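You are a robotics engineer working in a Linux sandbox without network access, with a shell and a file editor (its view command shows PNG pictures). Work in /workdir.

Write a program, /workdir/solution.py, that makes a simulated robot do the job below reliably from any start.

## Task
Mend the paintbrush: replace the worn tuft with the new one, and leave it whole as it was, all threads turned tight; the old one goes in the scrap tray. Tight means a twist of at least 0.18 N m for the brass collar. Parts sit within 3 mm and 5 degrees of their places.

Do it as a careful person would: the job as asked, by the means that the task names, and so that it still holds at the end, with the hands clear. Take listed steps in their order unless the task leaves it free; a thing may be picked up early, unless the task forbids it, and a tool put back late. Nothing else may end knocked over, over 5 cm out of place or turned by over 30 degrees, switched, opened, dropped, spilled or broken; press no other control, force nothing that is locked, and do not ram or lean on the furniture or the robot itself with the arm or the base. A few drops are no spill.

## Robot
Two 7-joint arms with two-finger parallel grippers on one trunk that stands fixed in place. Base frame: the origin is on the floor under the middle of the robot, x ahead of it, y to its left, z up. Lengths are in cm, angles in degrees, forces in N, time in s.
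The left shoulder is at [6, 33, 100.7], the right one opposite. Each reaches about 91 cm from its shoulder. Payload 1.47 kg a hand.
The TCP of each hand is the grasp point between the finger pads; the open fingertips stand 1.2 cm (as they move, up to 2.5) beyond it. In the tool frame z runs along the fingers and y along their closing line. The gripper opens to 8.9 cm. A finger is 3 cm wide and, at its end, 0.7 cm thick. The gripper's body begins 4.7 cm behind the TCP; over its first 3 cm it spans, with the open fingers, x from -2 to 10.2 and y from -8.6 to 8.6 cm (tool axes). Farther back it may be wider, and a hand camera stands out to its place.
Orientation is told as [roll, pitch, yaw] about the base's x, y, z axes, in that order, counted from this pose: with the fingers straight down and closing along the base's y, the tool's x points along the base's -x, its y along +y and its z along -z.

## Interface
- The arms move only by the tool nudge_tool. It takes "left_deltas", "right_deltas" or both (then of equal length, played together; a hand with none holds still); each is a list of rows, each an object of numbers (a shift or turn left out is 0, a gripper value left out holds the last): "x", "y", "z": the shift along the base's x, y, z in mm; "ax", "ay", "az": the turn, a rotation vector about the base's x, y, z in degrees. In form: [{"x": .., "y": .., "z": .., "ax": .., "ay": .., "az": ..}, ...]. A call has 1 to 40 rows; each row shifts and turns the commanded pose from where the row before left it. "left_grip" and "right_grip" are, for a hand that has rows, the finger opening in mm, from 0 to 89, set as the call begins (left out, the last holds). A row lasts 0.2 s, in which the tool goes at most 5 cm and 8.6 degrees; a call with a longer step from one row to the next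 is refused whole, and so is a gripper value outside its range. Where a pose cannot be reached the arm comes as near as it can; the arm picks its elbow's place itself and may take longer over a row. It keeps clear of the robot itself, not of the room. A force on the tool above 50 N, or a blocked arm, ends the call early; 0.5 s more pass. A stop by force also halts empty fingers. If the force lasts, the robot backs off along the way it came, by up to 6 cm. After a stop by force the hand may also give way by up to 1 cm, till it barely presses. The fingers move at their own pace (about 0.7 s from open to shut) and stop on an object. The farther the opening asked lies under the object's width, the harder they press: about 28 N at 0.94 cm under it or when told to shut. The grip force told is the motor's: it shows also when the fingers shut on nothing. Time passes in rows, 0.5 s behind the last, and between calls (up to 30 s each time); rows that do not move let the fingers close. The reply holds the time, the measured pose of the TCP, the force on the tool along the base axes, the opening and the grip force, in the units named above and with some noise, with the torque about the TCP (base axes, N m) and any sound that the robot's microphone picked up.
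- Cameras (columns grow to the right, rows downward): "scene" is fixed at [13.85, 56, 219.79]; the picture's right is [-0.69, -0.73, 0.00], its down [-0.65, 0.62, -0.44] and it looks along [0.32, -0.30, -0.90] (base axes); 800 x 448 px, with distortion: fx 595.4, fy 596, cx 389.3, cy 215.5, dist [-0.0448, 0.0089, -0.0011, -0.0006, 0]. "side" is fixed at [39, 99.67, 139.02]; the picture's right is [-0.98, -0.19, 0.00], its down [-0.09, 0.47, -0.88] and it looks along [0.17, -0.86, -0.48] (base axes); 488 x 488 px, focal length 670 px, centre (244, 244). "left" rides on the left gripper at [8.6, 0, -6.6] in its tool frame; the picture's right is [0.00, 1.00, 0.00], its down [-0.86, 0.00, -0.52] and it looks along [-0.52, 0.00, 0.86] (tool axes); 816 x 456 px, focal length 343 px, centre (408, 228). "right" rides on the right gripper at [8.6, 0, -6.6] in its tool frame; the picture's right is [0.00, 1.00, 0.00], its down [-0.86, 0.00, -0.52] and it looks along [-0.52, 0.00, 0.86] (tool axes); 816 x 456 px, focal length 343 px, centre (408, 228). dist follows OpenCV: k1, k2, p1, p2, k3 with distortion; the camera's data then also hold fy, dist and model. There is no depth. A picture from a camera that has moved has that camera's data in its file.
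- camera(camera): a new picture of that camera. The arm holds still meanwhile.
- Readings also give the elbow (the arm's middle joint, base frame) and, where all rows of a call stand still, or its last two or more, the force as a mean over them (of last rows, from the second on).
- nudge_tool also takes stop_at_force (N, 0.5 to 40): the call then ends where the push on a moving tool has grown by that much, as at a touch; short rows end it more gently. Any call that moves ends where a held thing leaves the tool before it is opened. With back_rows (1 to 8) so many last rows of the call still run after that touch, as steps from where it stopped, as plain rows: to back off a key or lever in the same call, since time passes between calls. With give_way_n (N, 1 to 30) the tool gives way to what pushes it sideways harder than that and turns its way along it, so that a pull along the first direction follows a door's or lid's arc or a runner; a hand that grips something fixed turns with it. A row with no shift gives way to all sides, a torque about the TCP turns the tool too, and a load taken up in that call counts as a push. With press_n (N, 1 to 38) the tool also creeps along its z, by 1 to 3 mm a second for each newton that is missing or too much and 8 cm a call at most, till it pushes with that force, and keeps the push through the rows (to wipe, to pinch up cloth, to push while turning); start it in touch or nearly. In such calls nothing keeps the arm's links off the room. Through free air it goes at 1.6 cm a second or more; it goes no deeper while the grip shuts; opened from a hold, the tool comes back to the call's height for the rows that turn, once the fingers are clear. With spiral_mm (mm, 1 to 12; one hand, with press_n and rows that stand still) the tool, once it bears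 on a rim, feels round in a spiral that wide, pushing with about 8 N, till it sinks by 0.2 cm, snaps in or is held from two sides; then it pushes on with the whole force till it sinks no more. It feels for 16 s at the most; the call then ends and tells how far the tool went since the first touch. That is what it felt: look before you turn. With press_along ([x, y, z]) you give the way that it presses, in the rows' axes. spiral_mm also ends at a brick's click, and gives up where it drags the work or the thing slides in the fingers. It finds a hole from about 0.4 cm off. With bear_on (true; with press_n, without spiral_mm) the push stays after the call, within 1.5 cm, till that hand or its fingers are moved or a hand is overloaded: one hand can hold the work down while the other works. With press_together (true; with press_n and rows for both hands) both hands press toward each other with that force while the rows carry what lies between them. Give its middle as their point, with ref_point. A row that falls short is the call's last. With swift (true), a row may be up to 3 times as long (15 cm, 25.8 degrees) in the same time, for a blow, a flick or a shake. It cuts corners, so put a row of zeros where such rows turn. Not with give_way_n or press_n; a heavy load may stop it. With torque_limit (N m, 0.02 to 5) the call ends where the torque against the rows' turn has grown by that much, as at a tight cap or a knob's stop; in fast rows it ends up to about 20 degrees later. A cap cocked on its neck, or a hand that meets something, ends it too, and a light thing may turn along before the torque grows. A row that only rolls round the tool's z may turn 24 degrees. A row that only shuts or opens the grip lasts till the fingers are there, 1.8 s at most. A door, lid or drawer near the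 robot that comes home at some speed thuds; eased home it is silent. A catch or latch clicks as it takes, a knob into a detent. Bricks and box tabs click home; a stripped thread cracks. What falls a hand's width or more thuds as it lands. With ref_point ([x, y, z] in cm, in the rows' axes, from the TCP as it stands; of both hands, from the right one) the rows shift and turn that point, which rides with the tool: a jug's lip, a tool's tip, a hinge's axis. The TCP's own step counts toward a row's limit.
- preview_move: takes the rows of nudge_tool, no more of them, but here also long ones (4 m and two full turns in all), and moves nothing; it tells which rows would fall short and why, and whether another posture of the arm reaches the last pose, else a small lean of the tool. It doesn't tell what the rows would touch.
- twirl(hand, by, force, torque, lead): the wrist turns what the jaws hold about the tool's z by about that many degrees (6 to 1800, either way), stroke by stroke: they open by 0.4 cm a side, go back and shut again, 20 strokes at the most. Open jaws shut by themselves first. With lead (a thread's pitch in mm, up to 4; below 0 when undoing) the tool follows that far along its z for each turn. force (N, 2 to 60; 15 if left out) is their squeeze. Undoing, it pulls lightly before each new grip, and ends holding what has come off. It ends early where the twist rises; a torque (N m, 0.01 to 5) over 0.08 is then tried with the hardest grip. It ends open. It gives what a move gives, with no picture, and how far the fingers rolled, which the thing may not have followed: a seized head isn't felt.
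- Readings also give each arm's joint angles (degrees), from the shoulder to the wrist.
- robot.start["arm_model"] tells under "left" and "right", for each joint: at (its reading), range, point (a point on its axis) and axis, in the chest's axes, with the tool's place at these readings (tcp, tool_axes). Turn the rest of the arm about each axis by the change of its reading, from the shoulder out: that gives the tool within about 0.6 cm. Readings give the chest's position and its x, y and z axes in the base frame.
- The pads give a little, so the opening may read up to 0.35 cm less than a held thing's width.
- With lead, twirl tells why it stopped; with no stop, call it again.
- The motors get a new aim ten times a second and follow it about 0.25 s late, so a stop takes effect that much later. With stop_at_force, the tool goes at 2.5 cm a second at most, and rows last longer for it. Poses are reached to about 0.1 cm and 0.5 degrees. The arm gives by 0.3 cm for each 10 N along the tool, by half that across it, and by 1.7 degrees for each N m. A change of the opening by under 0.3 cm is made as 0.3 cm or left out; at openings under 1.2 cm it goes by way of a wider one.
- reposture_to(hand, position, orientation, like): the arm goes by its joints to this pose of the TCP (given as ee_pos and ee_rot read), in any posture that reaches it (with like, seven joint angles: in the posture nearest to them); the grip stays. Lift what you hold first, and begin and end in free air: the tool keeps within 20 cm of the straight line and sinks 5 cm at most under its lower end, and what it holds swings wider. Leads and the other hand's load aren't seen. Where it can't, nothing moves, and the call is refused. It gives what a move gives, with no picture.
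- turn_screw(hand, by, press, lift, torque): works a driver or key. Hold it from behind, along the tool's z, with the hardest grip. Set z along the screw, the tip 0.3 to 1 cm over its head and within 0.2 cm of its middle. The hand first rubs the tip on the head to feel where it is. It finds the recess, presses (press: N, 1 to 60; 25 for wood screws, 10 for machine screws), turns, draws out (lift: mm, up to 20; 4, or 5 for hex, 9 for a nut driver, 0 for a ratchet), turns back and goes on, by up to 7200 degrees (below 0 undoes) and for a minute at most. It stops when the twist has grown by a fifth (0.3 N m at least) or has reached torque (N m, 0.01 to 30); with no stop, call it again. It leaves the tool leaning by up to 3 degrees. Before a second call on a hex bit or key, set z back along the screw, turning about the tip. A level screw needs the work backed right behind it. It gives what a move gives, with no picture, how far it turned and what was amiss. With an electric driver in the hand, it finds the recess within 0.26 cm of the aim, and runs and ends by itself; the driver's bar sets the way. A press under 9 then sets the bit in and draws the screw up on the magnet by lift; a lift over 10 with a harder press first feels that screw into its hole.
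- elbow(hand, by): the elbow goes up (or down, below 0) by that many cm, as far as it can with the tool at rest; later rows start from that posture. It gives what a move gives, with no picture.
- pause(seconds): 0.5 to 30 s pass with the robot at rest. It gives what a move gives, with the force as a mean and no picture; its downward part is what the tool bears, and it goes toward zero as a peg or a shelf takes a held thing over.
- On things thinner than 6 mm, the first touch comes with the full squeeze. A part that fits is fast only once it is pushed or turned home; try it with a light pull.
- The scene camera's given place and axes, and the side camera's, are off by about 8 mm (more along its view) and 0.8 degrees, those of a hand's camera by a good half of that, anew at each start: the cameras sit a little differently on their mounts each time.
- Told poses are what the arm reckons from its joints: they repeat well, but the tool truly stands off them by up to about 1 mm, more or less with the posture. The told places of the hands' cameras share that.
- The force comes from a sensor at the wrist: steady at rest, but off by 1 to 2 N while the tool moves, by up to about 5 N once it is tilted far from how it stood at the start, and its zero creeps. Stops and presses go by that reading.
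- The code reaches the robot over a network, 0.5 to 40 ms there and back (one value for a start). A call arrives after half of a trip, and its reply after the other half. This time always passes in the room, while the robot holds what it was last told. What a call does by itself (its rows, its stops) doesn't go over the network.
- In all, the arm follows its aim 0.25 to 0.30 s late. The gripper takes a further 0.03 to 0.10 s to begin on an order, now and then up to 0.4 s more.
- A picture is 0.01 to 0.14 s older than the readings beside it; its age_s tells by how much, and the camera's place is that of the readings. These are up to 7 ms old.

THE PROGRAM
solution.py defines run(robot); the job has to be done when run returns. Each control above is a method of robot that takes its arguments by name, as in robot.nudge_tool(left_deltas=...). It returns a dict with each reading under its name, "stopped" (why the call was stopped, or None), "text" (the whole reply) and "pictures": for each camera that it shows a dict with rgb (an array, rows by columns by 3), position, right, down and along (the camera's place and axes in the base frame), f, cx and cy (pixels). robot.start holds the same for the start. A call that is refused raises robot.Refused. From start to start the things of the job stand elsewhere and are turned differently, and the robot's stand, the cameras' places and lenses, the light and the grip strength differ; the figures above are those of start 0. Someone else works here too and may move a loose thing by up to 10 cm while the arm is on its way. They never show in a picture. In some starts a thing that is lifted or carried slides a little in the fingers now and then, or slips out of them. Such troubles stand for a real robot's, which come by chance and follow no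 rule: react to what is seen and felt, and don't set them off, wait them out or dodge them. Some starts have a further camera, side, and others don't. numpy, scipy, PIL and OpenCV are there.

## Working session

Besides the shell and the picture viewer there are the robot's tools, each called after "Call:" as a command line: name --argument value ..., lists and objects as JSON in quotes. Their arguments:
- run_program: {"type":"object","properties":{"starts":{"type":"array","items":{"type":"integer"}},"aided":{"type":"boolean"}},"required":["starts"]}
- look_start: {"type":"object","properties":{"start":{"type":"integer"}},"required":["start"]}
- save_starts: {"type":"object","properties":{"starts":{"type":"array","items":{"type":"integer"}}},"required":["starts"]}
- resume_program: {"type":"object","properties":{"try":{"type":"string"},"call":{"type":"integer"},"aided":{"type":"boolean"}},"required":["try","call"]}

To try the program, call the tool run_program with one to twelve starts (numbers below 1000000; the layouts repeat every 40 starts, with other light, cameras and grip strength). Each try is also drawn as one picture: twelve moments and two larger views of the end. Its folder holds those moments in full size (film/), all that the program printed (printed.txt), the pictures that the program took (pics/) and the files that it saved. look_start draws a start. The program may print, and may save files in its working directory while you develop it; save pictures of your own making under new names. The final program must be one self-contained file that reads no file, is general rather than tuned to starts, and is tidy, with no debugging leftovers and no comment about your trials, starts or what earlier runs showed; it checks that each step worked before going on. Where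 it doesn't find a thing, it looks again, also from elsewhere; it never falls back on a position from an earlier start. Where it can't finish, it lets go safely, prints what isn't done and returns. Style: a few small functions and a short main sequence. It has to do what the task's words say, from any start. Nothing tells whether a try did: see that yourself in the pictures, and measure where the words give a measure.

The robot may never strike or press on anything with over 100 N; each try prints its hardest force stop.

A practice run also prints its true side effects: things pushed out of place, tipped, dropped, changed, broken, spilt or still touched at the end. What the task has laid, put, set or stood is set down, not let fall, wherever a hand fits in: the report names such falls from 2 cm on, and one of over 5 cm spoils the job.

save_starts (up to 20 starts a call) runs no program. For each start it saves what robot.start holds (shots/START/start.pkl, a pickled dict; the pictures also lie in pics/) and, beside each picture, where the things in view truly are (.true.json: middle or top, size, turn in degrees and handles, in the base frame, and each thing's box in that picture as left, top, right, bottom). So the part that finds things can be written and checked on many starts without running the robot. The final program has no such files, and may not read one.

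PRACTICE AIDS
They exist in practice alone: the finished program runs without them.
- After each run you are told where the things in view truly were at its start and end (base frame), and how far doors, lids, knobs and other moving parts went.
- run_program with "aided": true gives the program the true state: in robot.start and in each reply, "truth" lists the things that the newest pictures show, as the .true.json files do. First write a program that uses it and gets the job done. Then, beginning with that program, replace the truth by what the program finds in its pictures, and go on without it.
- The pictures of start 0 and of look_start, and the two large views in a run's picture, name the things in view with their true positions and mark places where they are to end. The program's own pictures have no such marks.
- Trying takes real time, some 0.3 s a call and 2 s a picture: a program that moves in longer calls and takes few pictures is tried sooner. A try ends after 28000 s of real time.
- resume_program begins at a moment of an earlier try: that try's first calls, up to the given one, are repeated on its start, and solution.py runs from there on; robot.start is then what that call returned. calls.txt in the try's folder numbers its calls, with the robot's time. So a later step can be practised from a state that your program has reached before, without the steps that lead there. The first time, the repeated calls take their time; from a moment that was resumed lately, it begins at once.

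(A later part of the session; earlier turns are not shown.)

```bash
cd /workdir && ls && cat build.sh && wc -l part_*.py solution.py && cmp final.py solution.py; md5sum solution.py old040/* old049/* 2>/dev/null
```

```text
__pycache__
aided.py
allseen.pkl
allseen.py
brief.py
build.sh
cmpseen.pkl
cmpseen.py
cmpseen2.py
colours.py
cover.py
cover2.py
cups.png
cupset.pkl
cupset.py
cuptest.py
dev.py
ds.pkl
ds.py
ds2.py
e1.py
e2.py
e3.py
e4.py
e5.py
e6.py
e7.py
e8.py
e9.py
ed.py
evalfit.py
evalscene.py
final.py
final_v028.py
findtest.py
handview.png
handview.py
inj1.py
inj2.py
inj3.py
inj4.py
inj5.py
inj6.py
inj7.py
inj8.py
layouts.py
lib0.py
mkds.py
mont.py
old028
old034
old040
old049
old_bench.py
ortho.py
p044.png
p044b.png
part_bench.py
part_hand.py
part_head.py
part_scene.py
part_vision.py
pics
pp.sh
prof.py
rec.sh
res2049.py
res2049b.py
runs
s040last.png
s2017.png
s2044.png
s2049.png
screws.py
sheet040.py
shots
slides.py
solution.py
start0
summ.py
t1.py
t10.pkl
t10.py
t11.pkl
t11.py
t12.py
t13.py
t14.py
t2.py
t3.py
t4.pkl
t4.py
t48.png
t48.py
t5.py
t6.pkl
t6.py
t7.py
t8.py
t9.py
v
v_exact.py
vw.py
#!/bin/bash
# build.sh [dev [inject file]]
cat part_head.py part_vision.py part_scene.py part_hand.py part_bench.py > final.py
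if [ "$1" = dev ]; then cat final.py dev.py $2 > solution.py; else cp final.py solution.py; fi
python -m py_compile solution.py && wc -l solution.py
  482 part_bench.py
  211 part_hand.py
  101 part_head.py
   70 part_scene.py
  143 part_vision.py
 1007 solution.py
 2014 total
a435d9c3a42797673e9fe2e980af812f  solution.py
d421aabcb9a76507ab6aec3527827da2  old040/final.py
1c2df8d7700c7297d85df40e693fb471  old040/part_bench.py
c3b5f12516398c1f77f19a315f0f7855  old040/part_hand.py
467980876ff2de6220250671755c114c  old040/part_head.py
f34efe2b30e022f9392c332f3d777955  old040/part_scene.py
a02046e2462e4697faf6d7d5f5807926  old040/part_vision.py
2fedb96a46abcf218aa9a1ea18021cfb  old049/final.py
57869d5badc247036791f0f4cf88190e  old049/part_bench.py
31b76173a514e565c44454a306ba30e0  old049/part_hand.py
14038fc63702f7345aac79cf5bf9c68e  old049/part_head.py
f34efe2b30e022f9392c332f3d777955  old049/part_scene.py
a9750869ff02b96591926877f707d6a5  old049/part_vision.py
```

```bash
cd /workdir && cat part_head.py part_vision.py
```

```text
"""Mend the paintbrush: strip it, scrap the worn tuft and build it up again round the new one.

Lengths are in cm and angles in degrees, in the base frame. A part's foot is the middle of its
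lower face when it stands upright.
"""
from collections import namedtuple
from functools import partial
from itertools import chain, product
from operator import itemgetter

import cv2
import numpy as np
from scipy.optimize import differential_evolution, least_squares
from scipy.spatial.transform import Rotation

UP = np.array([0.0, 0.0, 1.0])
TABLE = 74.0
BLOCK = np.array([3.8, 4.8, 5.0])  # half length, half width and height of the brush's block
SCREWS = np.array([[2.8 * x, 3.8 * y, 5.0] for x in (-1, 1) for y in (-1, 1)])
TRAY = np.array([6.0, 5.0, 2.6])  # half length, half width and height
TRAY_FLOOR = 0.4
PITCH = 0.15  # of the collar's thread
THREAD = 0.47  # how much higher the collar rests when it is undone
TWIST = 0.34  # N m, well over the 0.18 that counts as tight
TILTS = range(-30, 51, 10)  # how far the hand can lean close over the table
TRIES = 10

# Middle and spread of log brightness, log red/green and log green/blue, against the table's grey.
GREY = (-0.1, 0.0, 0.01), (0.5, 0.06, 0.06)
PAPER = (0.5, 0.03, 0.07), (0.3, 0.08, 0.08)
IVORY = (0.35, 0.03, 0.125), (0.65, 0.085, 0.08)
BRASS = (-0.2, 0.26, 1.0), (1.2, 0.2, 0.45), (0.45, 0.02, 0.57), (0.42, 0.13, 0.3)  # plain, and with glare
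TWINE = (-0.3, 0.2, 0.44), (0.8, 0.09, 0.22)
STRAW = (-0.42, 0.12, 0.4), (0.8, 0.08, 0.17)
MAROON = (-1.35, 0.63, 0.19), (0.9, 0.33, 0.22)
BLACK = (-1.3, 0.06, 0.06), (0.6, 0.2, 0.2)
BROWN = (-0.35, 0.22, 0.21), (0.6, 0.12, 0.15)
BLUE = (-0.3, -0.31, -0.3), (0.7, 0.2, 0.17)

# seat: height of the foot over the table when mounted; tips: height of the fingertips over the
# foot in a grip; snag: a part that stops this far over its seat has landed on a rim; bodies:
# cylinders (radius, bottom, top, colour); rims: edges (radius, height, half of the arc in sight
# from the part's top side, and from its underside).
Part = namedtuple("Part", "name width height seat tips snag bodies rims")
CUP = Part("handle", 3.7, 1.4, 9.9, 0.0, 0.0, ((1.85, 0.0, 1.4, BRASS),),
           ((1.6, 1.37, 130, 0), (1.82, 0.0, 70, 70)))
TUFT_RIMS = (1.48, 0.14, 70, 180), (1.5, 1.15, 110, 70)
WORN = Part("worn tuft", 2.05, 7.4, 10.5, 3.6, 0.45,
            ((1.5, 0.0, 1.2, BLACK), (1.0, 1.8, 6.6, MAROON)), TUFT_RIMS)
NEW = Part("new tuft", 2.05, 7.4, 10.5, 3.6, 0.45,
           ((1.5, 0.0, 1.2, BLACK), (1.0, 1.8, 6.6, STRAW)), TUFT_RIMS)
RING = Part("clamp ring", 3.6, 0.9, 11.7, 0.15, 1.0, ((1.8, 0.0, 0.9, IVORY),),
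            ((1.13, 0.92, 180, 0), (1.8, 0.9, 180, 70), (1.8, 0.06, 70, 180), (1.13, 0.0, 0, 180)))
COLLAR = Part("brass collar", 4.5, 2.3, 10.7, 0.65, 1.0, ((2.27, 0.0, 2.3, BRASS),),
              ((1.18, 2.3, 180, 0), (2.27, 2.3, 180, 70), (2.2, 0.0, 70, 180), (1.9, 0.0, 0, 180)))
BRIDLE = Part("twine bridle", 3.2, 1.8, 13.0, 0.35, 1.0, ((1.6, 0.0, 1.8, TWINE),),
              ((1.12, 1.81, 180, 0), (1.46, 1.83, 180, 0), (1.55, 0.13, 70, 180), (1.12, 0.0, 0, 180)))
REVERSIBLE = RING, BRIDLE  # alike at both ends


class Setback(Exception):
    """A step went wrong and may be tried again."""


class Failure(Exception):
    """The job cannot be finished."""


def unit(vectors):
    return vectors / (np.linalg.norm(vectors, axis=-1, keepdims=True) + 1e-9)


def distance(places, other):
    """How far apart, seen from above."""
    return np.linalg.norm((places - other)[..., :2], axis=-1)


def level(angles):
    """Level unit vectors at these headings."""
    angles = np.radians(angles)
    return np.stack([np.cos(angles), np.sin(angles), np.zeros_like(angles)], -1)


def disc(*radii):
    """Points on level circles round the origin."""
    return np.concatenate([radius * level(np.arange(0, 360, 30)) for radius in radii])


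def resting(part, axis):
    """Height of the part's foot over what it rests on, when its axis points this way."""
    return max(radius * np.hypot(*axis[:2]) - height * axis[2]
               for radius, bottom, top, _ in part.bodies for height in (bottom, top))


def grid(*ranges):
    return np.stack(np.meshgrid(*ranges, indexing="ij"), -1).reshape(-1, len(ranges)).astype(float)


# Sideways offsets at which a part is tried when it lands on a rim.
FEELING = np.concatenate([radius * level(np.arange(count) * 360 / count + 100 * radius)
                          for radius, count in ((0.0, 1), (0.1, 5), (0.2, 10), (0.32, 15))])


# ---------------------------------------------------------------- seeing

class View:
    """One picture of a hand's camera, in colours relative to the table's grey."""

    def __init__(self, picture, grey=None):
        self.picture = picture
        self.aim(np.zeros(6), np.zeros(3))
        rgb = cv2.GaussianBlur(np.asarray(picture["rgb"], np.float32), (0, 0), 0.8)
        self.grey = self.table_colour(rgb) if grey is None else grey
        red, green, blue = np.moveaxis(np.log((rgb + 6) / (self.grey + 6)), -1, 0)
        self.features = np.dstack([(red + green + blue) / 3, red - green, green - blue])
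        glare = (rgb > np.minimum(1.35 * self.grey, 205)).all(-1) & (green - blue < 0.25)
        self.features[glare] = PAPER[0]
        self.slopes = [cv2.Sobel(np.log(rgb + 12), -1, *order) / 8 for order in ((1, 0), (0, 1))]
        self.masks = {}

    def table_colour(self, rgb):
        """The commonest colour of the table's top before the robot."""
        seen = self.sample(cv2.blur(rgb, (5, 5)), grid(np.arange(44, 70), np.arange(-25, 25), [TABLE]))
        seen = seen[seen.min(-1) > 0]
        shade = np.log(seen) @ np.array([[0.0, 0.15, 0.0], [1, -1, 0], [0, 1, -1]]).T
        alike = np.linalg.norm(shade[:, None] - shade, axis=-1) < 0.04
        return np.median(seen[alike[alike.sum(1).argmax()]], axis=0)

    def aim(self, mount, bias):
        """Correct the told pose by the error of the camera's mount and that of the arm."""
        told = np.array([self.picture[axis] for axis in ("right", "down", "along")])
        self.axes = Rotation.from_rotvec(mount[3:]).as_matrix() @ told
        self.origin = np.array(self.picture["position"]) - mount[:3] @ self.axes - bias
        return self

    def project(self, points):
        local = (points - self.origin) @ self.axes.T
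        centre = self.picture["cx"], self.picture["cy"]
        return local[..., :2] / np.maximum(local[..., 2:], 0.1) * self.picture["f"] + centre

    def sample(self, image, points):
        pixels = self.project(points).astype(np.float32).reshape(-1, points.shape[-2], 2)
        values = cv2.remap(image, pixels, None, cv2.INTER_LINEAR)
        return values.reshape(points.shape[:-1] + image.shape[2:])

    def mask(self, colour):
        """How well each pixel fits the colour, from 0 to 1."""
        if colour not in self.masks:
            misfit = np.min([(((self.features - middle) / spread) ** 2).sum(-1)
                             for middle, spread in zip(colour[::2], colour[1::2])], axis=0)
            self.masks[colour] = (1 / (1 + misfit ** 3)).astype(np.float32)
        return self.masks[colour]

    def share(self, colour, points):
        return self.sample(self.mask(colour), points).mean(-1)


def colour_score(view, part, feet, axes=UP):
    """How well the part's colours fill its outline, and end there, if it had these feet and axes."""
    scores, axes = [], axes[..., None, :]
    for radius, bottom, top, colour in part.bodies:
        middles = feet[:, None] + (bottom + top) / 2 * axes
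        sight = unit(middles - view.origin)
        across = unit(np.cross(sight, axes))
        turn = level(np.arange(7.5, 360, 15))
        outward = turn[:, :1] * across + turn[:, 1:2] * np.cross(sight, across)
        along = (outward * axes).sum(-1, keepdims=True)
        outline = (middles + radius * unit(outward - along * axes)
                   + np.clip(3 * along, -1, 1) * (top - bottom) / 2 * axes)
        scores.append(view.share(colour, outline - 0.3 * outward)
                      - 0.7 * view.share(colour, outline + 0.4 * outward))
    return np.prod(np.maximum(scores, 0), axis=0) ** (1 / len(scores))


def edge_score(view, part, feet, axes=UP):
    """How much contrast lies along the part's rims, if it had these feet and axes."""
    angles = np.tile(np.arange(-176, 180, 8.0), len(part.rims))
    radii, heights, from_above, from_below = np.repeat(part.rims, len(angles) // len(part.rims), axis=0).T
    feet, axes, turn = feet[:, None], axes[..., None, :], level(angles)
    in_sight = abs(angles) < np.where(((view.origin - feet) * axes).sum(-1) > 0, from_above, from_below)
    across = unit(np.cross(axes, view.origin - feet))
    spokes = turn[:, :1] * np.cross(across, axes) + turn[:, 1:2] * across
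    rims = feet + radii[:, None] * spokes + heights[:, None] * axes
    tangents = unit(view.project(rims + 0.01 * np.cross(axes, spokes)) - view.project(rims))
    slope_x, slope_y = (view.sample(slope, rims) for slope in view.slopes)
    contrast = np.linalg.norm(slope_x * tangents[..., 1:] - slope_y * tangents[..., :1], axis=-1)
    return np.average(contrast / (contrast + 0.1), axis=-1, weights=in_sight)


def best_near(score, start, reach, step):
    """The best place within reach of start and level with it, and its score."""
    offsets = np.arange(-reach, reach + step / 2, step)
    trials = start + grid(offsets, offsets, [0])
    values = score(trials)
    return trials[values.argmax()], values.max()


def seen_at(view, part, guess, reach=0.8, sure=0.75):
    """Foot of the upright part if the picture shows it within reach of the guess, else None."""
    colours, edges = partial(colour_score, view, part), partial(edge_score, view, part)
    foot, _ = best_near(lambda feet: colours(feet) + edges(feet), guess, reach, 0.1)
    foot, sharp = best_near(edges, foot, 0.16, 0.02)
    colour = colours(foot[None])[0]
    return foot if colour > 0.12 and sharp > 0.45 and colour + sharp > sure else None


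def find_part(view, part, places):
    """Foot of the part if the picture shows it clearly at one of these places, else None."""
    scores = colour_score(view, part, places)
    while scores.max() > 0.35:
        best = places[scores.argmax()]
        foot = seen_at(view, part, best, 1.1, sure=1.12)
        if foot is not None:
            return foot
        scores[distance(places, best) < 3] = 0
    return None


def lying_score(view, part, places):
    """How well the part's colours fit if its middle were over these places, upright or on its side."""
    return np.max([colour_score(view, part, places + resting(part, axis) * UP
                                - part.height / 2 * axis * (1 - UP), axis)
                   for axis in (UP, *level(np.arange(0, 360, 22.5)))], axis=0)


def fit_pose(views, part, place):
    """Foot and axis of the part if all these views but one show it near the place, else None."""
    def pose(values):
        axes = unit(values[3:].T)
        return place + values[:3].T + 2.2 * UP - part.height / 2 * axes, axes

    def misfit(values):
        poses = pose(values)
        scores = [colour_score(view, part, *poses) + edge_score(view, part, *poses) for view in views]
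        return -np.sort(scores, axis=0)[1:].mean(0)

    best = differential_evolution(misfit, [(-2, 2)] * 6, popsize=40, maxiter=60, tol=0, seed=0,
                                  polish=False, updating="deferred", vectorized=True)
    if -best.fun < (1.05 if part in (WORN, NEW) else 1.22):
        return None, None
    foot, axis = pose(best.x)
    if part in REVERSIBLE and axis[2] < 0:
        foot, axis = foot + part.height * axis, -axis
    return foot, np.sign(axis[2]) * UP if abs(axis[2]) > 0.9 else axis
```

```bash
cd /workdir && cat part_scene.py part_hand.py
```

```text
def find_block(views):
    """Middle of the brown block that has the collar standing over it, or None."""
    spots = grid(np.arange(42, 78, 0.5), np.arange(-28, 28, 0.5), [TABLE])
    top = grid(np.linspace(-3.3, 3.3, 5), np.linspace(-4.3, 4.3, 6), [BLOCK[2]])
    scores = np.max([view.share(BROWN, spots[:, None] + top)
                     * colour_score(view, COLLAR, spots + COLLAR.seat * UP) for view in views], axis=0)
    return spots[scores.argmax()] if scores.max() > 0.25 else None


def find_screws(view):
    """Pixels of small round brass spots on brown wood."""
    brass = (view.mask(BRASS) > 0.4).astype(np.uint8)
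    wood = cv2.blur(view.mask(BROWN), (27, 27))
    _, _, stats, middles = cv2.connectedComponentsWithStats(brass)
    return np.array([(u, v) for (u, v), (_, _, width, height, area) in zip(middles[1:], stats[1:])
                     if 0.6 * width * height < area < 400 and area > 12
                     and wood[int(v), int(u)] > 0.25]).reshape(-1, 2)


def calibrate(views, block):
    """Error of the camera's mount, and the block's middle as this arm reckons it, from the block's
    screws; None if too few of them agree."""
    def screws(view, values):
        return view.aim(values[:6], np.zeros(3)).project(SCREWS + [*values[6:], TABLE])

    def misfit(values):
        errors = [(screws(view, values)[which] - pixels).ravel() for view, which, pixels in pairs]
        return np.concatenate([*errors, values[:3] / 0.8, values[3:6] / 0.012])

    seen = [(view, find_screws(view)) for view in views]
    values = np.array([0, 0, 0, 0, 0, 0, *block[:2]])
    for gate in (28, 14, 6, 3):
        pairs = []
        for view, pixels in seen:
            if len(pixels):
                apart = np.linalg.norm(screws(view, values)[:, None] - pixels, axis=-1)
                near = apart.min(1) < gate
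                pairs.append((view, near, pixels[apart.argmin(1)[near]]))
        values = least_squares(misfit, values, loss="soft_l1", x_scale="jac").x
    if sum(near.sum() for _, near, _ in pairs) < 9:
        return None
    return values[:6], np.array([*values[6:], TABLE])


def find_tray(views, block):
    """Middle of the blue tray and the ways of its long and short side, or None unless most of it is seen."""
    xs, ys = np.arange(-28, 22, 0.25), np.arange(-36, 36, 0.25)
    points = block + grid(xs, ys, [TRAY[2] / 2]).reshape(len(xs), len(ys), 3)
    blue = np.max([view.sample(view.mask(BLUE), points) for view in views], axis=0) > 0.5
    _, labels, stats, _ = cv2.connectedComponentsWithStats(blue.astype(np.uint8))
    if len(stats) < 2:
        return None
    patch = points[labels == 1 + stats[1:, cv2.CC_STAT_AREA].argmax()]
    middle, sides, heading = cv2.minAreaRect(patch[:, :2].astype(np.float32))
    if not (9 < min(sides) and 11 < max(sides) < 17):
        return None
    return np.array([*middle, TABLE]), level(heading + 90 * (sides[1] > sides[0]) + np.array([0, 90]))


def find_leaflet(views, block):
    """A point on the line where the leaflet stands on the table, and the way to its back."""
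    lines = grid(np.arange(6, 30, 0.25), np.arange(-20, 20.5))
    back = level(lines[:, 1])[:, None]
    points = block + lines[:, :1, None] * back + np.cross(UP, back) * np.arange(-20, 21.0)[:, None]
    scores = sum((view.sample(view.mask(PAPER), points + 0.7 * back)
                  * view.sample(view.mask(GREY), points - 0.7 * back)).mean(-1) for view in views)
    best = scores.argmax()
    return block + lines[best, 0] * back[best, 0], back[best, 0]


# ---------------------------------------------------------------- moving

def attitude(yaw, tilt=0.0):
    """The tool's rotation: fingers down, leant by tilt about their closing line, turned by yaw."""
    return Rotation.from_euler("yz", [180 + tilt, yaw], degrees=True)


def tip_reach(gap):
    """How far the fingertips stand beyond the TCP at this opening."""
    return np.sqrt(5.5 ** 2 - (gap / 2 - 0.9) ** 2) - 3.0


def hand_points(gap):
    """Points on the outside of the hand and the wrist, in the tool frame."""
    finger = (0, tip_reach(gap)), (0.8, tip_reach(gap)), (0, 0), (1.5, 0), (3.2, -1.5), (4.2, -3), (4.2, -4.7)
    fingers = [(x, side * (gap / 2 + y), z) for side in (1, -1) for x in (-1.5, 0, 1.5)
               for y, z in finger]
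    body = grid([-3.8, 0, 3.8], np.linspace(-5.5, 5.5, 5), [-7, -12, -20])
    camera = grid([5.5, 8, 10.4], [-2.4, 0, 2.4], [-4.7, -9])
    back = grid([-5.6], [-1.7, 0, 1.7], [-8, -12])
    wrist = grid(*[np.linspace(-9, 9, 5)] * 2, [-27, -34])
    return np.concatenate([fingers, body, camera, back, wrist])


def travel(place, tilt=0.0):
    """The TCP's position over a place at which the hand and its load pass over the brush."""
    below = -attitude(0, tilt).apply(hand_points(2.0))[:, 2].min()
    return np.array([place[0], place[1], TABLE + 19.2 + below])


class Hand:
    def __init__(self, robot, side):
        self.robot, self.side = robot, side
        self.sign = 1 if side == "left" else -1
        self.shoulder = np.array([6.0, 33.0 * self.sign, 100.7])
        self.reply = robot.start
        self.yaw, self.tilt = 0.0, 0.0
        self.mount, self.bias, self.grey = np.zeros(6), np.zeros(3), None
        self.calibrated = self.aside = False

    def read(self, key):
        return np.array(self.reply[f"{self.side}_{key}"], float)

    @property
    def pos(self):
        return self.read("ee_pos") - self.bias

    @property
    def rot(self):
        return Rotation.from_euler("xyz", self.read("ee_rot"), degrees=True) * attitude(0)

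    def yaws(self, place):
        """The yaws that the wrist can take over this place, from one of its stops to the other."""
        x, y = place[:2] - self.shoulder[:2]
        return np.degrees(np.arctan2(y, x)) + self.sign * np.arange(30, 331, 10)

    def angles(self):
        """Measured yaw, counted within the wrist's range, and tilt."""
        _, closing, along = self.rot.as_matrix().T
        yaw = np.degrees(np.arctan2(-closing[0], closing[1]))
        middle = self.yaws(self.pos).mean()
        tilt = np.degrees(np.arctan2(-along @ level(yaw), -along[2]))
        return np.array([(yaw - middle + 180) % 360 + middle - 180, tilt])

    def reaches(self, pos, yaw=0.0, tilt=0.0):
        along = attitude(yaw, tilt).apply(UP)
        flange = pos - 24.7 * along - self.shoulder
        axial = flange @ along
        return np.hypot(axial, np.linalg.norm(flange - axial * along) - 7.6) < 63.3 - 0.04 * abs(tilt)

    def within_reach(self, place, tilt=0.0):
        """The travel position nearest to the place that the hand reaches at every yaw."""
        pos = travel(place, tilt)
        while not all(self.reaches(pos, yaw, tilt) for yaw in range(0, 360, 30)):
            pos[:2] += 0.5 * unit(self.shoulder[:2] - pos[:2])
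        return pos

    def play(self, rows, gap=None, **options):
        """Run rows of shift (cm) and turn; returns why they were stopped, if they were."""
        if gap is not None:
            options[f"{self.side}_grip"] = float(10 * gap)
        rows = [dict(zip(("x", "y", "z", "ax", "ay", "az"), map(float, row)))
                for row in np.multiply(rows, [10, 10, 10, 1, 1, 1])]
        self.aside = False
        for first in range(0, len(rows), 40):
            self.reply = self.robot.nudge_tool(**{f"{self.side}_deltas": rows[first:first + 40]}, **options)
            if self.reply["stopped"]:
                break
        return self.reply["stopped"]

    def move(self, pos, yaw=None, tilt=None, pace=2.5, **options):
        """Go straight to a pose, pace cm a row; returns why the move was stopped, if it was."""
        self.yaw = self.yaw if yaw is None else yaw
        self.tilt = self.tilt if tilt is None else tilt
        start, end, shift = self.angles(), np.array([self.yaw, self.tilt]), pos - self.pos
        askew = (self.rot * attitude(*start).inv()).as_rotvec(degrees=True)
        turn = np.linalg.norm(end - start) + np.linalg.norm(askew)
        count = int(max(np.linalg.norm(shift) / pace, turn / 7.5)) + 1
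        way = [Rotation.from_rotvec(left * askew, degrees=True) * attitude(*end + left * (start - end))
               for left in np.linspace(1, 0, count + 1)]
        rows = [[*shift / count, *(after * before.inv()).as_rotvec(degrees=True)]
                for before, after in zip(way, way[1:])]
        return self.play(rows, **options)

    def go(self, pos, yaw=None, tilt=None, within=0.06, **options):
        """Move through free air and correct until the hand is there."""
        for _ in range(3):
            stopped = self.move(pos, yaw, tilt, **options)
            if stopped:
                raise Setback(f"the {self.side} hand was {stopped}")
            error = np.linalg.norm(self.pos - pos)
            if error < within:
                return
        if error > 0.5:
            raise Setback(f"the {self.side} hand doesn't reach {np.round(pos, 1)}")

    def fly(self, place, yaw, tilt=0.0, **options):
        """Travel to over a place, turning nearer to the shoulder if the way is out of reach."""
        pos = travel(place, tilt)
        way = np.linspace([*self.pos, self.yaw, self.tilt], [*pos, yaw, tilt], 20)[1:]
        if not all(self.reaches(step[:3], *step[3:]) for step in way):
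            turning = self.within_reach(place, max(tilt, self.tilt, key=abs))
            self.move(turning)
            self.move(turning, yaw, tilt)
        self.go(pos, yaw, tilt, **options)

    def rise(self):
        """Go straight up to the travel height."""
        pos = travel(self.pos, self.tilt)
        if self.pos[2] < pos[2] - 0.5:
            self.move(pos, pace=1.5)

    def descend(self, pos, gap=None):
        """Go over a position and then straight down to it, watching for a touch."""
        self.go(np.array([*pos[:2], self.pos[2]]), gap=gap)
        self.go(pos, stop_at_force=6)

    def spin(self, angle, rise=0.0, pace=15, **options):
        """Roll the upright hand; returns why it was stopped, if it was."""
        count = int(abs(angle) / pace) + 1
        stopped = self.play([[0, 0, rise / count, 0, 0, angle / count]] * count, **options)
        self.yaw = self.angles()[0]
        return stopped

    def wait(self, rows=3, gap=None):
        self.play([[0] * 6] * rows, gap)

    def holds(self, part):
        return abs(self.read("finger_gap") - part.width) < 0.35 and self.read("gripper_force") > 8

    def grip(self, part):
        self.wait(1, part.width - 1.0)
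        if not self.holds(part):
            raise Setback(f"the {part.name} is not between the fingers")

    def regrip(self, part, pos, yaw):
        self.wait(1, part.width + 1.6)
        self.spin(yaw - self.yaw, pace=20)
        self.go(pos, yaw)
        self.grip(part)

    def lift(self, part):
        self.rise()
        if not self.holds(part):
            raise Setback(f"the {part.name} slipped out")

    def lower(self, part, pos, hop=0.0):
        """Go over a position and down until the part touches; returns how far over it that was."""
        if hop:
            self.move(self.pos + hop * UP)
        self.go(np.array([*pos[:2], self.pos[2]]), within=0.04)
        self.move(np.array([*self.pos[:2], pos[2] - 0.5]), pace=0.45, stop_at_force=3)
        if not self.holds(part):
            raise Setback(f"the {part.name} slipped out")
        return self.pos[2] - pos[2]

    def leave(self, part):
        self.wait(1, part.width + 1.6)
        self.rise()

    def let_go(self):
        """If something is still gripped, set it down on what lies below and open."""
        if self.read("gripper_force") > 8:
            self.move(np.array([*self.pos[:2], TABLE + 2.0]), pace=0.45, stop_at_force=3)
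            self.wait(4, min(self.read("finger_gap") + 1.6, 8.9))

    def look(self):
        view = View(self.robot.camera(camera=self.side)["pictures"][self.side], self.grey)
        self.grey = view.grey
        return view.aim(self.mount, self.bias)

    def peer(self, place, turn=0):
        """Look at a place from above, with open fingers and the wrist so many steps from its stop."""
        pos = self.within_reach(place)
        self.fly(pos, self.yaws(pos)[turn], within=0.5, gap=8.9)
        return self.look()

    def unfold(self):
        """Take a posture from which the whole workplace is reached without a flip of the arm."""
        self.yaw, self.tilt, self.aside = 20.0 * self.sign, 0.0, False
        self.reply = self.robot.reposture_to(
            hand=self.side, position=[50.0, 24.0 * self.sign, 104.0], orientation=[0.0, 0.0, self.yaw],
            like=[35, 15, -10, 95, 5, 70, -140])

    def rest(self):
        if not self.aside:
            self.rise()
            self.move(np.array([50.0, 50.0 * self.sign, 103.0]), 60.0 * self.sign, 0.0, pace=4.0)
            self.aside = True
```

```bash
cd /workdir && cat part_bench.py
```

```text
# ---------------------------------------------------------------- the workplace

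class Bench:
    """The two hands, and what has been seen of the workplace."""

    def __init__(self, robot):
        self.hands = Hand(robot, "left"), Hand(robot, "right")
        self.main = self.active = self.block = self.tray = self.leaflet = None
        self.views = []  # pictures of the untouched workplace
        self.feet = {}  # where each part was last seen
        self.taken = []  # parking spots that turned out to be taken
        self.undone = False  # whether the collar is past the end of its thread
        self.mishaps = []  # poses of the hand at which the present step has gone wrong

    def use(self, hand):
        """Make room for this hand, and calibrate its camera the first time."""
        for other in self.hands:
            if other is not hand:
                other.rest()
        self.active = hand
        hand.rise()
        if not hand.calibrated:
            self.calibrate(hand)
        return hand

    def calibrate(self, hand):
        views = []
        for turn, back in (0, 4), (7, 8), (14, 3), (21, 6), (3, 9), (10, 4), (17, 8), (25, 4):
            views.append(hand.peer(self.block - back * level(hand.yaws(self.block)[turn]), turn))
            found = len(views) >= 4 and calibrate(views, self.block)
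            if found:
                break
        else:
            raise Failure("the screws of the block are not seen")
        hand.mount, block = found
        if hand is self.main:
            self.block = block
        hand.bias, hand.calibrated = block - self.block, True
        self.views += [view.aim(hand.mount, hand.bias) for view in views]

    def look_round(self, place, turns, back=0):
        """Pictures of a place from several sides, with the hand so far short of it."""
        hand = self.main
        if distance(hand.within_reach(place), place) > 8:
            hand = min(self.hands, key=lambda each: distance(each.shoulder, place))
        for turn in turns:
            yield self.use(hand).peer(place - back * level(hand.yaws(place)[turn]), turn)

    def sweep(self, near):
        """Fresh pictures of the workplace from ever other places, those round `near` first."""
        places = self.block + grid([-9, 3], [-18, 0, 18], [0])
        for place in [near, *sorted(places, key=lambda place: distance(place, near))]:
            yield from self.look_round(place, (0, 12))

    def seat(self, part):
        return self.block + (part.seat + THREAD * (part is COLLAR and self.undone)) * UP

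    def on_brush(self, foot):
        return distance(foot, self.block) < 1.5 and foot[2] > TABLE + 8

    def in_tray(self, places):
        middle, sides = self.tray
        return (np.abs((places - middle) @ sides.T) < TRAY[:2]).all(-1)

    def floor(self):
        """A fine grid of the places before the leaflet, each on the table, the tray or the block."""
        places = self.block + grid(np.arange(-22, 20, 0.4), np.arange(-36, 32, 0.4), [0])
        on_block = (np.abs(places - self.block)[:, :2] < BLOCK[:2]).all(-1)
        places[:, 2] += np.maximum(on_block * BLOCK[2], self.in_tray(places) * TRAY_FLOOR)
        foot, back = self.leaflet
        return places[(foot - places) @ back > 1]

    def clearance(self, points, part, brush=True):
        """Distance of each point from the nearest thing other than this part."""
        middle, sides = self.tray
        rim = [spot for spot in grid(*[np.linspace(-1, 1, 7)] * 2) if max(abs(spot)) == 1]
        posts = [(middle + (spot * TRAY[:2]) @ sides, 0.5, TRAY[2]) for spot in rim]
        posts += [(foot, other.bodies[0][0], foot[2] - TABLE + other.height)
                  for other, foot in self.feet.items()
                  if other is not part and (brush or not self.on_brush(foot))]
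        places, radii, heights = map(np.array, zip(*posts))
        beside = distance(points[..., None, :], places) - radii
        above = points[..., None, 2] - TABLE - heights
        from_block = np.linalg.norm(np.maximum(np.abs(points - self.block) - BLOCK, 0), axis=-1)
        foot, back = self.leaflet
        before_leaflet = (foot - points) @ (0.88 * back - 0.47 * UP)
        return np.min([np.maximum(beside, above).min(-1), from_block, before_leaflet], axis=0)

    def doubt(self, tcp, turn):
        """How much this pose of the hand resembles those of the mishaps."""
        return sum(3 * np.exp(-(distance(tcp, pos) / 3) ** 2 - 3 * (turn * rot.inv()).magnitude())
                   for pos, rot in self.mishaps)


def survey(bench):
    """Find the block, the leaflet, the tray and the new tuft."""
    for hand in sorted(bench.hands, key=lambda each: -each.sign * each.pos[1]):
        hand.unfold()
    bench.block = search_block(bench.hands)
    bench.main = min(bench.hands, key=lambda hand: distance(hand.shoulder, bench.block))
    bench.use(bench.main)
    bench.leaflet = find_leaflet(bench.views, bench.block)
    bench.tray = find_tray(bench.views, bench.block) or search_tray(bench, bench.block)
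    bench.feet = {part: bench.seat(part) for part in (CUP, WORN, RING, COLLAR, BRIDLE)}
    bench.feet[NEW] = search_standing(bench, NEW)


def search_block(hands):
    block = find_block([hand.look() for hand in hands])
    for x, (hand, other) in product((44.0, 54.0), (hands, hands[::-1])):
        if block is None:
            other.rest()
            block = find_block([hand.peer(np.array([x, 6.0 * hand.sign, TABLE]))])
    if block is None:
        raise Failure("the brush is not found")
    return block


def search_tray(bench, near):
    for view in bench.sweep(near):
        tray = find_tray([view], bench.block)
        if tray:
            return tray
    raise Failure("the scrap tray is not found")


def search_standing(bench, part):
    """Foot of a part that stands about untouched, from the first view to show it clearly."""
    for view in chain(bench.views, bench.sweep(bench.block)):
        foot = find_part(view, part, bench.floor())
        if foot is not None:
            return foot
    raise Failure(f"the {part.name} is not found")


def search_fallen(bench, part, near):
    """Foot and axis of a part that may lie any way up. Where two views agree on it, look all round."""
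    places = bench.floor()
    scores, likely = [np.zeros(len(places))], 1 - 0.01 * distance(places, near)
    for view in bench.sweep(near):
        scores.append(lying_score(view, part, places))
        agreed = np.sort(scores, axis=0)[-2] * likely
        if agreed.max() > 0.25:
            place = places[agreed.argmax()]
            foot, axis = fit_pose(list(bench.look_round(place, (27, 18, 9, 0), back=4)), part, place)
            if foot is not None:
                gaps = places + resting(part, axis) * UP - foot
                return foot + gaps[np.linalg.norm(gaps, axis=-1).argmin()] * UP, axis
            likely[distance(places, place) < 2] = 0
    raise Failure(f"the {part.name} is not found")


def seated(bench, part):
    """Whether the part is seen upright at its place on the brush."""
    for turn in 0, 8, 16, 24:
        view = bench.use(bench.main).peer(bench.block, turn)
        foot = seen_at(view, part, bench.seat(part), sure=1.0)
        if foot is not None and distance(foot, bench.block) < 0.6:
            return True
    return False


def parking(bench, part):
    """A bare spot of the table with room round it, near the brush and in reach."""
    spots = bench.block + grid(np.arange(-16, 5), np.arange(-20, 21), [0])
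    spots = spots[[bench.main.reaches(travel(spot)) for spot in spots] & ~bench.in_tray(spots)]
    around = spots[:, None] + disc(1, 2.5, 4)
    bare = np.max([view.sample(view.mask(GREY), around) for view in bench.views], axis=0) > 0.5
    merit = np.minimum(bench.clearance(spots, part), 6.5) - 0.05 * distance(spots, bench.block)
    merit += 20 * bare.mean(-1) + [all(hand.reaches(travel(spot)) for hand in bench.hands) for spot in spots]
    for taken in bench.taken:
        merit -= 10 * (distance(spots, taken) < 8)
    return spots[merit.argmax()]


# ---------------------------------------------------------------- handling

def tcp_for(part, foot, yaw=0.0, tilt=0.0, axis=UP):
    """Where the TCP is when it grips the part, with the fingers just clear of what that rests on."""
    turn = attitude(yaw, tilt)
    tcp = foot + (part.tips + 1.0) * axis - (tip_reach(part.width) - 1.0) * turn.apply(UP)
    lowest = tcp[2] + turn.apply(hand_points(part.width))[:, 2].min()
    return tcp + max(foot[2] - resting(part, axis) + 0.15 - lowest, 0.0) * UP


def grips(bench, hand, part, foot, tilt, axis=UP):
    """Merit and yaw of the grips about across the part's axis that are in reach and have room."""
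    shut_and_open = np.concatenate([hand_points(part.width), hand_points(part.width + 2.0)])
    for turn, yaw in enumerate(hand.yaws(foot)):
        tcp, skew = tcp_for(part, foot, yaw, tilt, axis), abs(axis @ level(yaw + 90))
        if skew < 0.45 and hand.reaches(tcp, yaw, tilt) and hand.reaches(travel(tcp, tilt), yaw, tilt):
            points = tcp + attitude(yaw, tilt).apply(shut_and_open)
            room = bench.clearance(points, part, brush=not bench.on_brush(foot)).min()
            if room > 0.1:
                yield min(room, 2.0) - 0.02 * turn - 5 * skew - bench.doubt(tcp, attitude(yaw, tilt)), yaw


def choose_grasp(bench, part, goal):
    """The hand, yaw and tilt that best take the upright part to the goal, or None."""
    options = []
    for hand, tilt in product(bench.hands, (0, -12, 12, -24, 24)):
        here, there = (max(grips(bench, hand, part, foot, tilt), default=None)
                       for foot in (bench.feet[part], goal))
        if here and there:
            merit = min(here[0], there[0]) - 0.04 * abs(tilt) - 0.5 * (hand is not bench.main)
            options.append((merit, (hand, here[1], tilt)))
    return max(options, key=itemgetter(0))[1] if options else None


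def choose_turn(bench, part, foot, axis):
    """The hand, yaw and tilt that best take a fallen part, and the tilt that then rights it most."""
    options = []
    for hand, tilt in product(bench.hands, TILTS):
        for merit, yaw in grips(bench, hand, part, foot, tilt, axis):
            lean = np.degrees(np.arctan2(axis @ level(yaw), axis[2]))
            after = np.clip(tilt - lean, TILTS[0], TILTS[-1])
            merit -= 0.08 * abs(tilt - lean - after) + 0.01 * abs(tilt) + 0.5 * (hand is not bench.main)
            options.append((merit, (hand, yaw, tilt, after)))
    if not options:
        raise Failure(f"the fallen {part.name} cannot be gripped")
    return max(options, key=itemgetter(0))[1]


def pick(bench, part, hand, yaw, tilt):
    """Look at the part from above and again from close by, then grip and lift it."""
    foot = bench.feet[part]
    bench.use(hand).fly(tcp_for(part, foot, yaw, tilt), yaw, tilt, within=0.5, gap=part.width + 2.0)
    for height in [0.0] if bench.on_brush(foot) else [part.height - part.tips + 1.2, 0.0]:
        foot = seen_at(hand.look(), part, foot, 1.4)
        if foot is None:
            raise Setback(f"the {part.name} is not where it was")
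        bench.feet[part] = foot
        hand.descend(tcp_for(part, foot, yaw, tilt) + height * UP)
    hand.grip(part)
    hand.lift(part)
    return hand


def take(bench, part, goal):
    """Lift the part with a grip that also suits the goal, by way of a parking spot if need be."""
    grasp = choose_grasp(bench, part, goal)
    relay = grasp is None and choose_grasp(bench, part, parking(bench, part))
    if relay:
        park(bench, pick(bench, part, *relay), part)
        grasp = choose_grasp(bench, part, goal)
    if grasp is None:
        raise Setback(f"the {part.name} is out of reach")
    return pick(bench, part, *grasp)


def carry(bench, hand, part, foot, tilt):
    """Bring the held part over this foot; returns the TCP's position for setting it down."""
    _, yaw = max(grips(bench, hand, part, foot, tilt), default=(None, None))
    if yaw is None:
        raise Setback(f"there is no room to set the {part.name} down")
    tcp = tcp_for(part, foot, yaw, tilt)
    hand.fly(tcp, yaw, tilt)
    return tcp


def put_down(bench, hand, part, foot, tcp):
    """Set the carried part down, let go and check that it stands; returns the view of it."""
    if hand.lower(part, tcp) > 1.5:
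        bench.taken.append(foot)
        raise Setback(f"something is in the way of the {part.name}")
    bench.feet[part] = foot
    hand.leave(part)
    view = hand.look()
    if seen_at(view, part, foot, 1.4) is None:
        raise Setback(f"the {part.name} doesn't stand where it was put")
    return view


def park(bench, hand, part):
    """Set the held part down on a spot of the table that is seen to be bare."""
    for _ in range(TRIES):
        foot = parking(bench, part)
        tcp = carry(bench, hand, part, foot, hand.tilt)
        if hand.look().share(GREY, foot + disc(1, 2.5)) > 0.85:
            return put_down(bench, hand, part, foot, tcp)
        bench.taken.append(foot)
    raise Setback(f"there is no bare spot for the {part.name}")


def put_on(bench, hand, part, support):
    """Lower the held part on to the brush, centred on its support. If it lands on a rim, see how
    far off it is and feel round there for the way in."""
    foot = bench.seat(part)
    tcp = carry(bench, hand, part, foot, hand.tilt)
    axis = seen_at(hand.look(), support, bench.seat(support))
    if axis is None:
        raise Setback(f"the {support.name} is not in its place")
    tcp += 0.6 * (axis - bench.seat(support))
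    if hand.lower(part, tcp) > part.snag:
        landed = seen_at(hand.look(), part, axis + support.height * UP)
        if landed is not None:
            tcp[:2] -= 0.6 * (landed - axis)[:2]
        if all(hand.lower(part, tcp + offset, hop=0.4) > part.snag for offset in FEELING):
            raise Setback(f"the {part.name} doesn't go on")
    bench.feet[part] = foot
    hand.leave(part)


def turn_up(bench, part, foot, axis):
    """Lift a fallen part, turn it toward upright and set it down on a bare spot."""
    hand, yaw, tilt, after = choose_turn(bench, part, foot, axis)
    tcp = tcp_for(part, foot, yaw, tilt, axis)
    bench.use(hand).fly(tcp, yaw, tilt, gap=part.width + 2.0)
    hand.descend(tcp)
    hand.grip(part)
    hand.lift(part)
    bench.feet[part] = parking(bench, part)
    hand.lower(part, carry(bench, hand, part, bench.feet[part], after))
    hand.leave(part)
    hand.rest()
    hand.unfold()


def recover(bench, part):
    """After a setback: park the part if it is still held, else find it anew and get it upright."""
    hand = bench.active
    if hand.holds(part):
        hand.rise()
        return park(bench, hand, part)
    hand.wait(5, 7.0)
    hand.rise()
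    near = hand.pos
    if (bench.on_brush(bench.feet[part]) or distance(near, bench.block) < 5) and seated(bench, part):
        bench.feet[part] = bench.seat(part)
        return
    for _ in range(TRIES):
        bench.feet[part], axis = search_fallen(bench, part, near)
        if axis[2] == 1:
            return
        turn_up(bench, part, bench.feet[part], axis)
        near = bench.feet[part]
    raise Failure(f"the {part.name} cannot be stood up")


def persist(bench, step, part, *arguments):
    """Do a step with a part; after a setback, find the part again and try from another side."""
    bench.mishaps = []
    for _ in range(TRIES):
        try:
            if bench.mishaps:
                recover(bench, part)
            return step(bench, part, *arguments)
        except Setback as setback:
            print(f"Trying again: {setback}.")
            bench.mishaps.append((bench.active.pos, bench.active.rot))
    raise Failure(f"the {part.name} could not be handled")


# ---------------------------------------------------------------- the steps of the job

def remove(bench, part):
    """Take a loose part off the brush and park it."""
    if bench.on_brush(bench.feet[part]):
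        park(bench, take(bench, part, parking(bench, part)), part)


def scrap(bench, part):
    """Stand the part in the middle of the tray, and check that the tray's floor is round it."""
    if not bench.on_brush(bench.feet[part]):
        bench.tray = search_tray(bench, bench.tray[0])
    foot = bench.tray[0] + TRAY_FLOOR * UP
    hand = take(bench, part, foot)
    tcp = carry(bench, hand, part, foot, hand.tilt)
    if hand.look().share(BLUE, foot + disc(2.5, 3.5)) < 0.55:
        raise Setback("the scrap tray is not where it was")
    if put_down(bench, hand, part, foot, tcp).share(BLUE, foot + disc(2.5, 3.5)) < 0.4:
        raise Setback(f"the {part.name} is not in the tray")


def install(bench, part, support):
    """Put a part on the brush and check that it sits."""
    if not bench.on_brush(bench.feet[part]):
        put_on(bench, take(bench, part, bench.seat(part)), part, support)
    if not seated(bench, part):
        raise Setback(f"the {part.name} doesn't sit right")


def reach_round(bench, collar):
    """Bring the open hand round the collar. Returns the TCP's position when the collar is tight,
    and the yaws at the ends of a stroke."""
    if not seated(bench, collar):
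        raise Setback(f"the {collar.name} is not on the brush")
    bench.main.descend(tcp_for(collar, bench.seat(collar)), gap=collar.width + 2.5)
    ends = bench.main.yaws(bench.block)[[1, 19]]
    if not bench.undone:
        refine_axis(bench, collar, ends)
    return tcp_for(collar, bench.block + collar.seat * UP), *sorted(ends)


def refine_axis(bench, collar, yaws):
    """Correct the brush's axis from two opposite views of the collar on its thread."""
    hand, feet = bench.main, []
    for yaw in yaws:
        hand.spin(yaw - hand.yaw, pace=20)
        feet.append(seen_at(hand.look(), collar, bench.seat(collar)))
    if all(foot is not None for foot in feet):
        bench.block[:2] = np.mean(feet, axis=0)[:2]


def unscrew(bench, collar):
    """Undo the collar by half turns, check that it lifts off alone, and park it."""
    if not bench.on_brush(bench.feet[collar]):
        return
    hand = bench.main
    tcp, inward, outward = reach_round(bench, collar)
    if bench.undone:  # a collar that rests on the thread's start frees only after a turn inward
        hand.regrip(collar, tcp + THREAD * UP, outward)
        hand.spin(inward - outward, -PITCH / 2, torque_limit=0.12)
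    for stroke in range(8):
        hand.regrip(collar, tcp + min(stroke * PITCH / 2, THREAD) * UP, inward)
        hand.spin(outward - inward, PITCH / 2)
    bench.undone = True
    if not comes_off(bench, hand):
        hand.leave(collar)
        raise Setback(f"the {collar.name} doesn't come off")
    hand.lift(collar)
    park(bench, hand, collar)


def comes_off(bench, hand):
    """Raise the gripped collar a little; unless the ring shows where it was, lower it again."""
    start = hand.pos
    if not hand.move(start + 2.5 * UP, pace=0.45, stop_at_force=7):
        near_side = bench.seat(RING) - 1.75 * level(hand.yaw + np.arange(-45, 46, 5))
        if hand.look().share(IVORY, near_side + grid([0], [0], np.arange(0, 1.3, 0.2))[:, None]).max() > 0.4:
            return True
    hand.move(start, pace=0.45, stop_at_force=10)
    return False


def tighten(bench, collar):
    """Set the collar on, screw it down by half turns, and end in small steps at a firm twist."""
    install(bench, collar, RING)
    hand, snug = bench.main, False
    tcp, inward, outward = reach_round(bench, collar)
    for stroke in range(20):
        hand.regrip(collar, tcp + max(THREAD - stroke * PITCH / 2, 0.0) * UP, outward)
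        if snug and twist_home(hand):
            bench.undone = False
            return hand.leave(collar)
        snug = hand.spin(inward - hand.yaw, -PITCH / 2, pace=15 if stroke < 4 else 5, torque_limit=0.12)
    raise Failure(f"the {collar.name} doesn't get tight")


def twist_home(hand):
    """Turn on in small steps; tells whether the twist has come to the one wanted."""
    for _ in range(25):
        hand.spin(-2.0)
        hand.wait()
        if hand.read("ft_torque")[2] > TWIST:
            return True
    return False


def run(robot):
    bench = Bench(robot)
    steps = [("take off the twine bridle", remove, BRIDLE),
             ("unscrew the brass collar", unscrew, COLLAR),
             ("take off the clamp ring", remove, RING),
             ("put the worn tuft in the scrap tray", scrap, WORN),
             ("set in the new tuft", install, NEW, CUP),
             ("put back the clamp ring", install, RING, NEW),
             ("screw the brass collar tight", tighten, COLLAR),
             ("put back the twine bridle", install, BRIDLE, COLLAR)]
    try:
        survey(bench)
        while steps:
            persist(bench, *steps[0][1:])
            steps.pop(0)
        print("The brush is mended.")
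    except (Failure, Setback, robot.Refused) as failure:
        print(f"Stopped: {failure}. Not done: {'; '.join(step[0] for step in steps)}.")
    for hand in bench.hands:
        hand.let_go()
        hand.rest()
```

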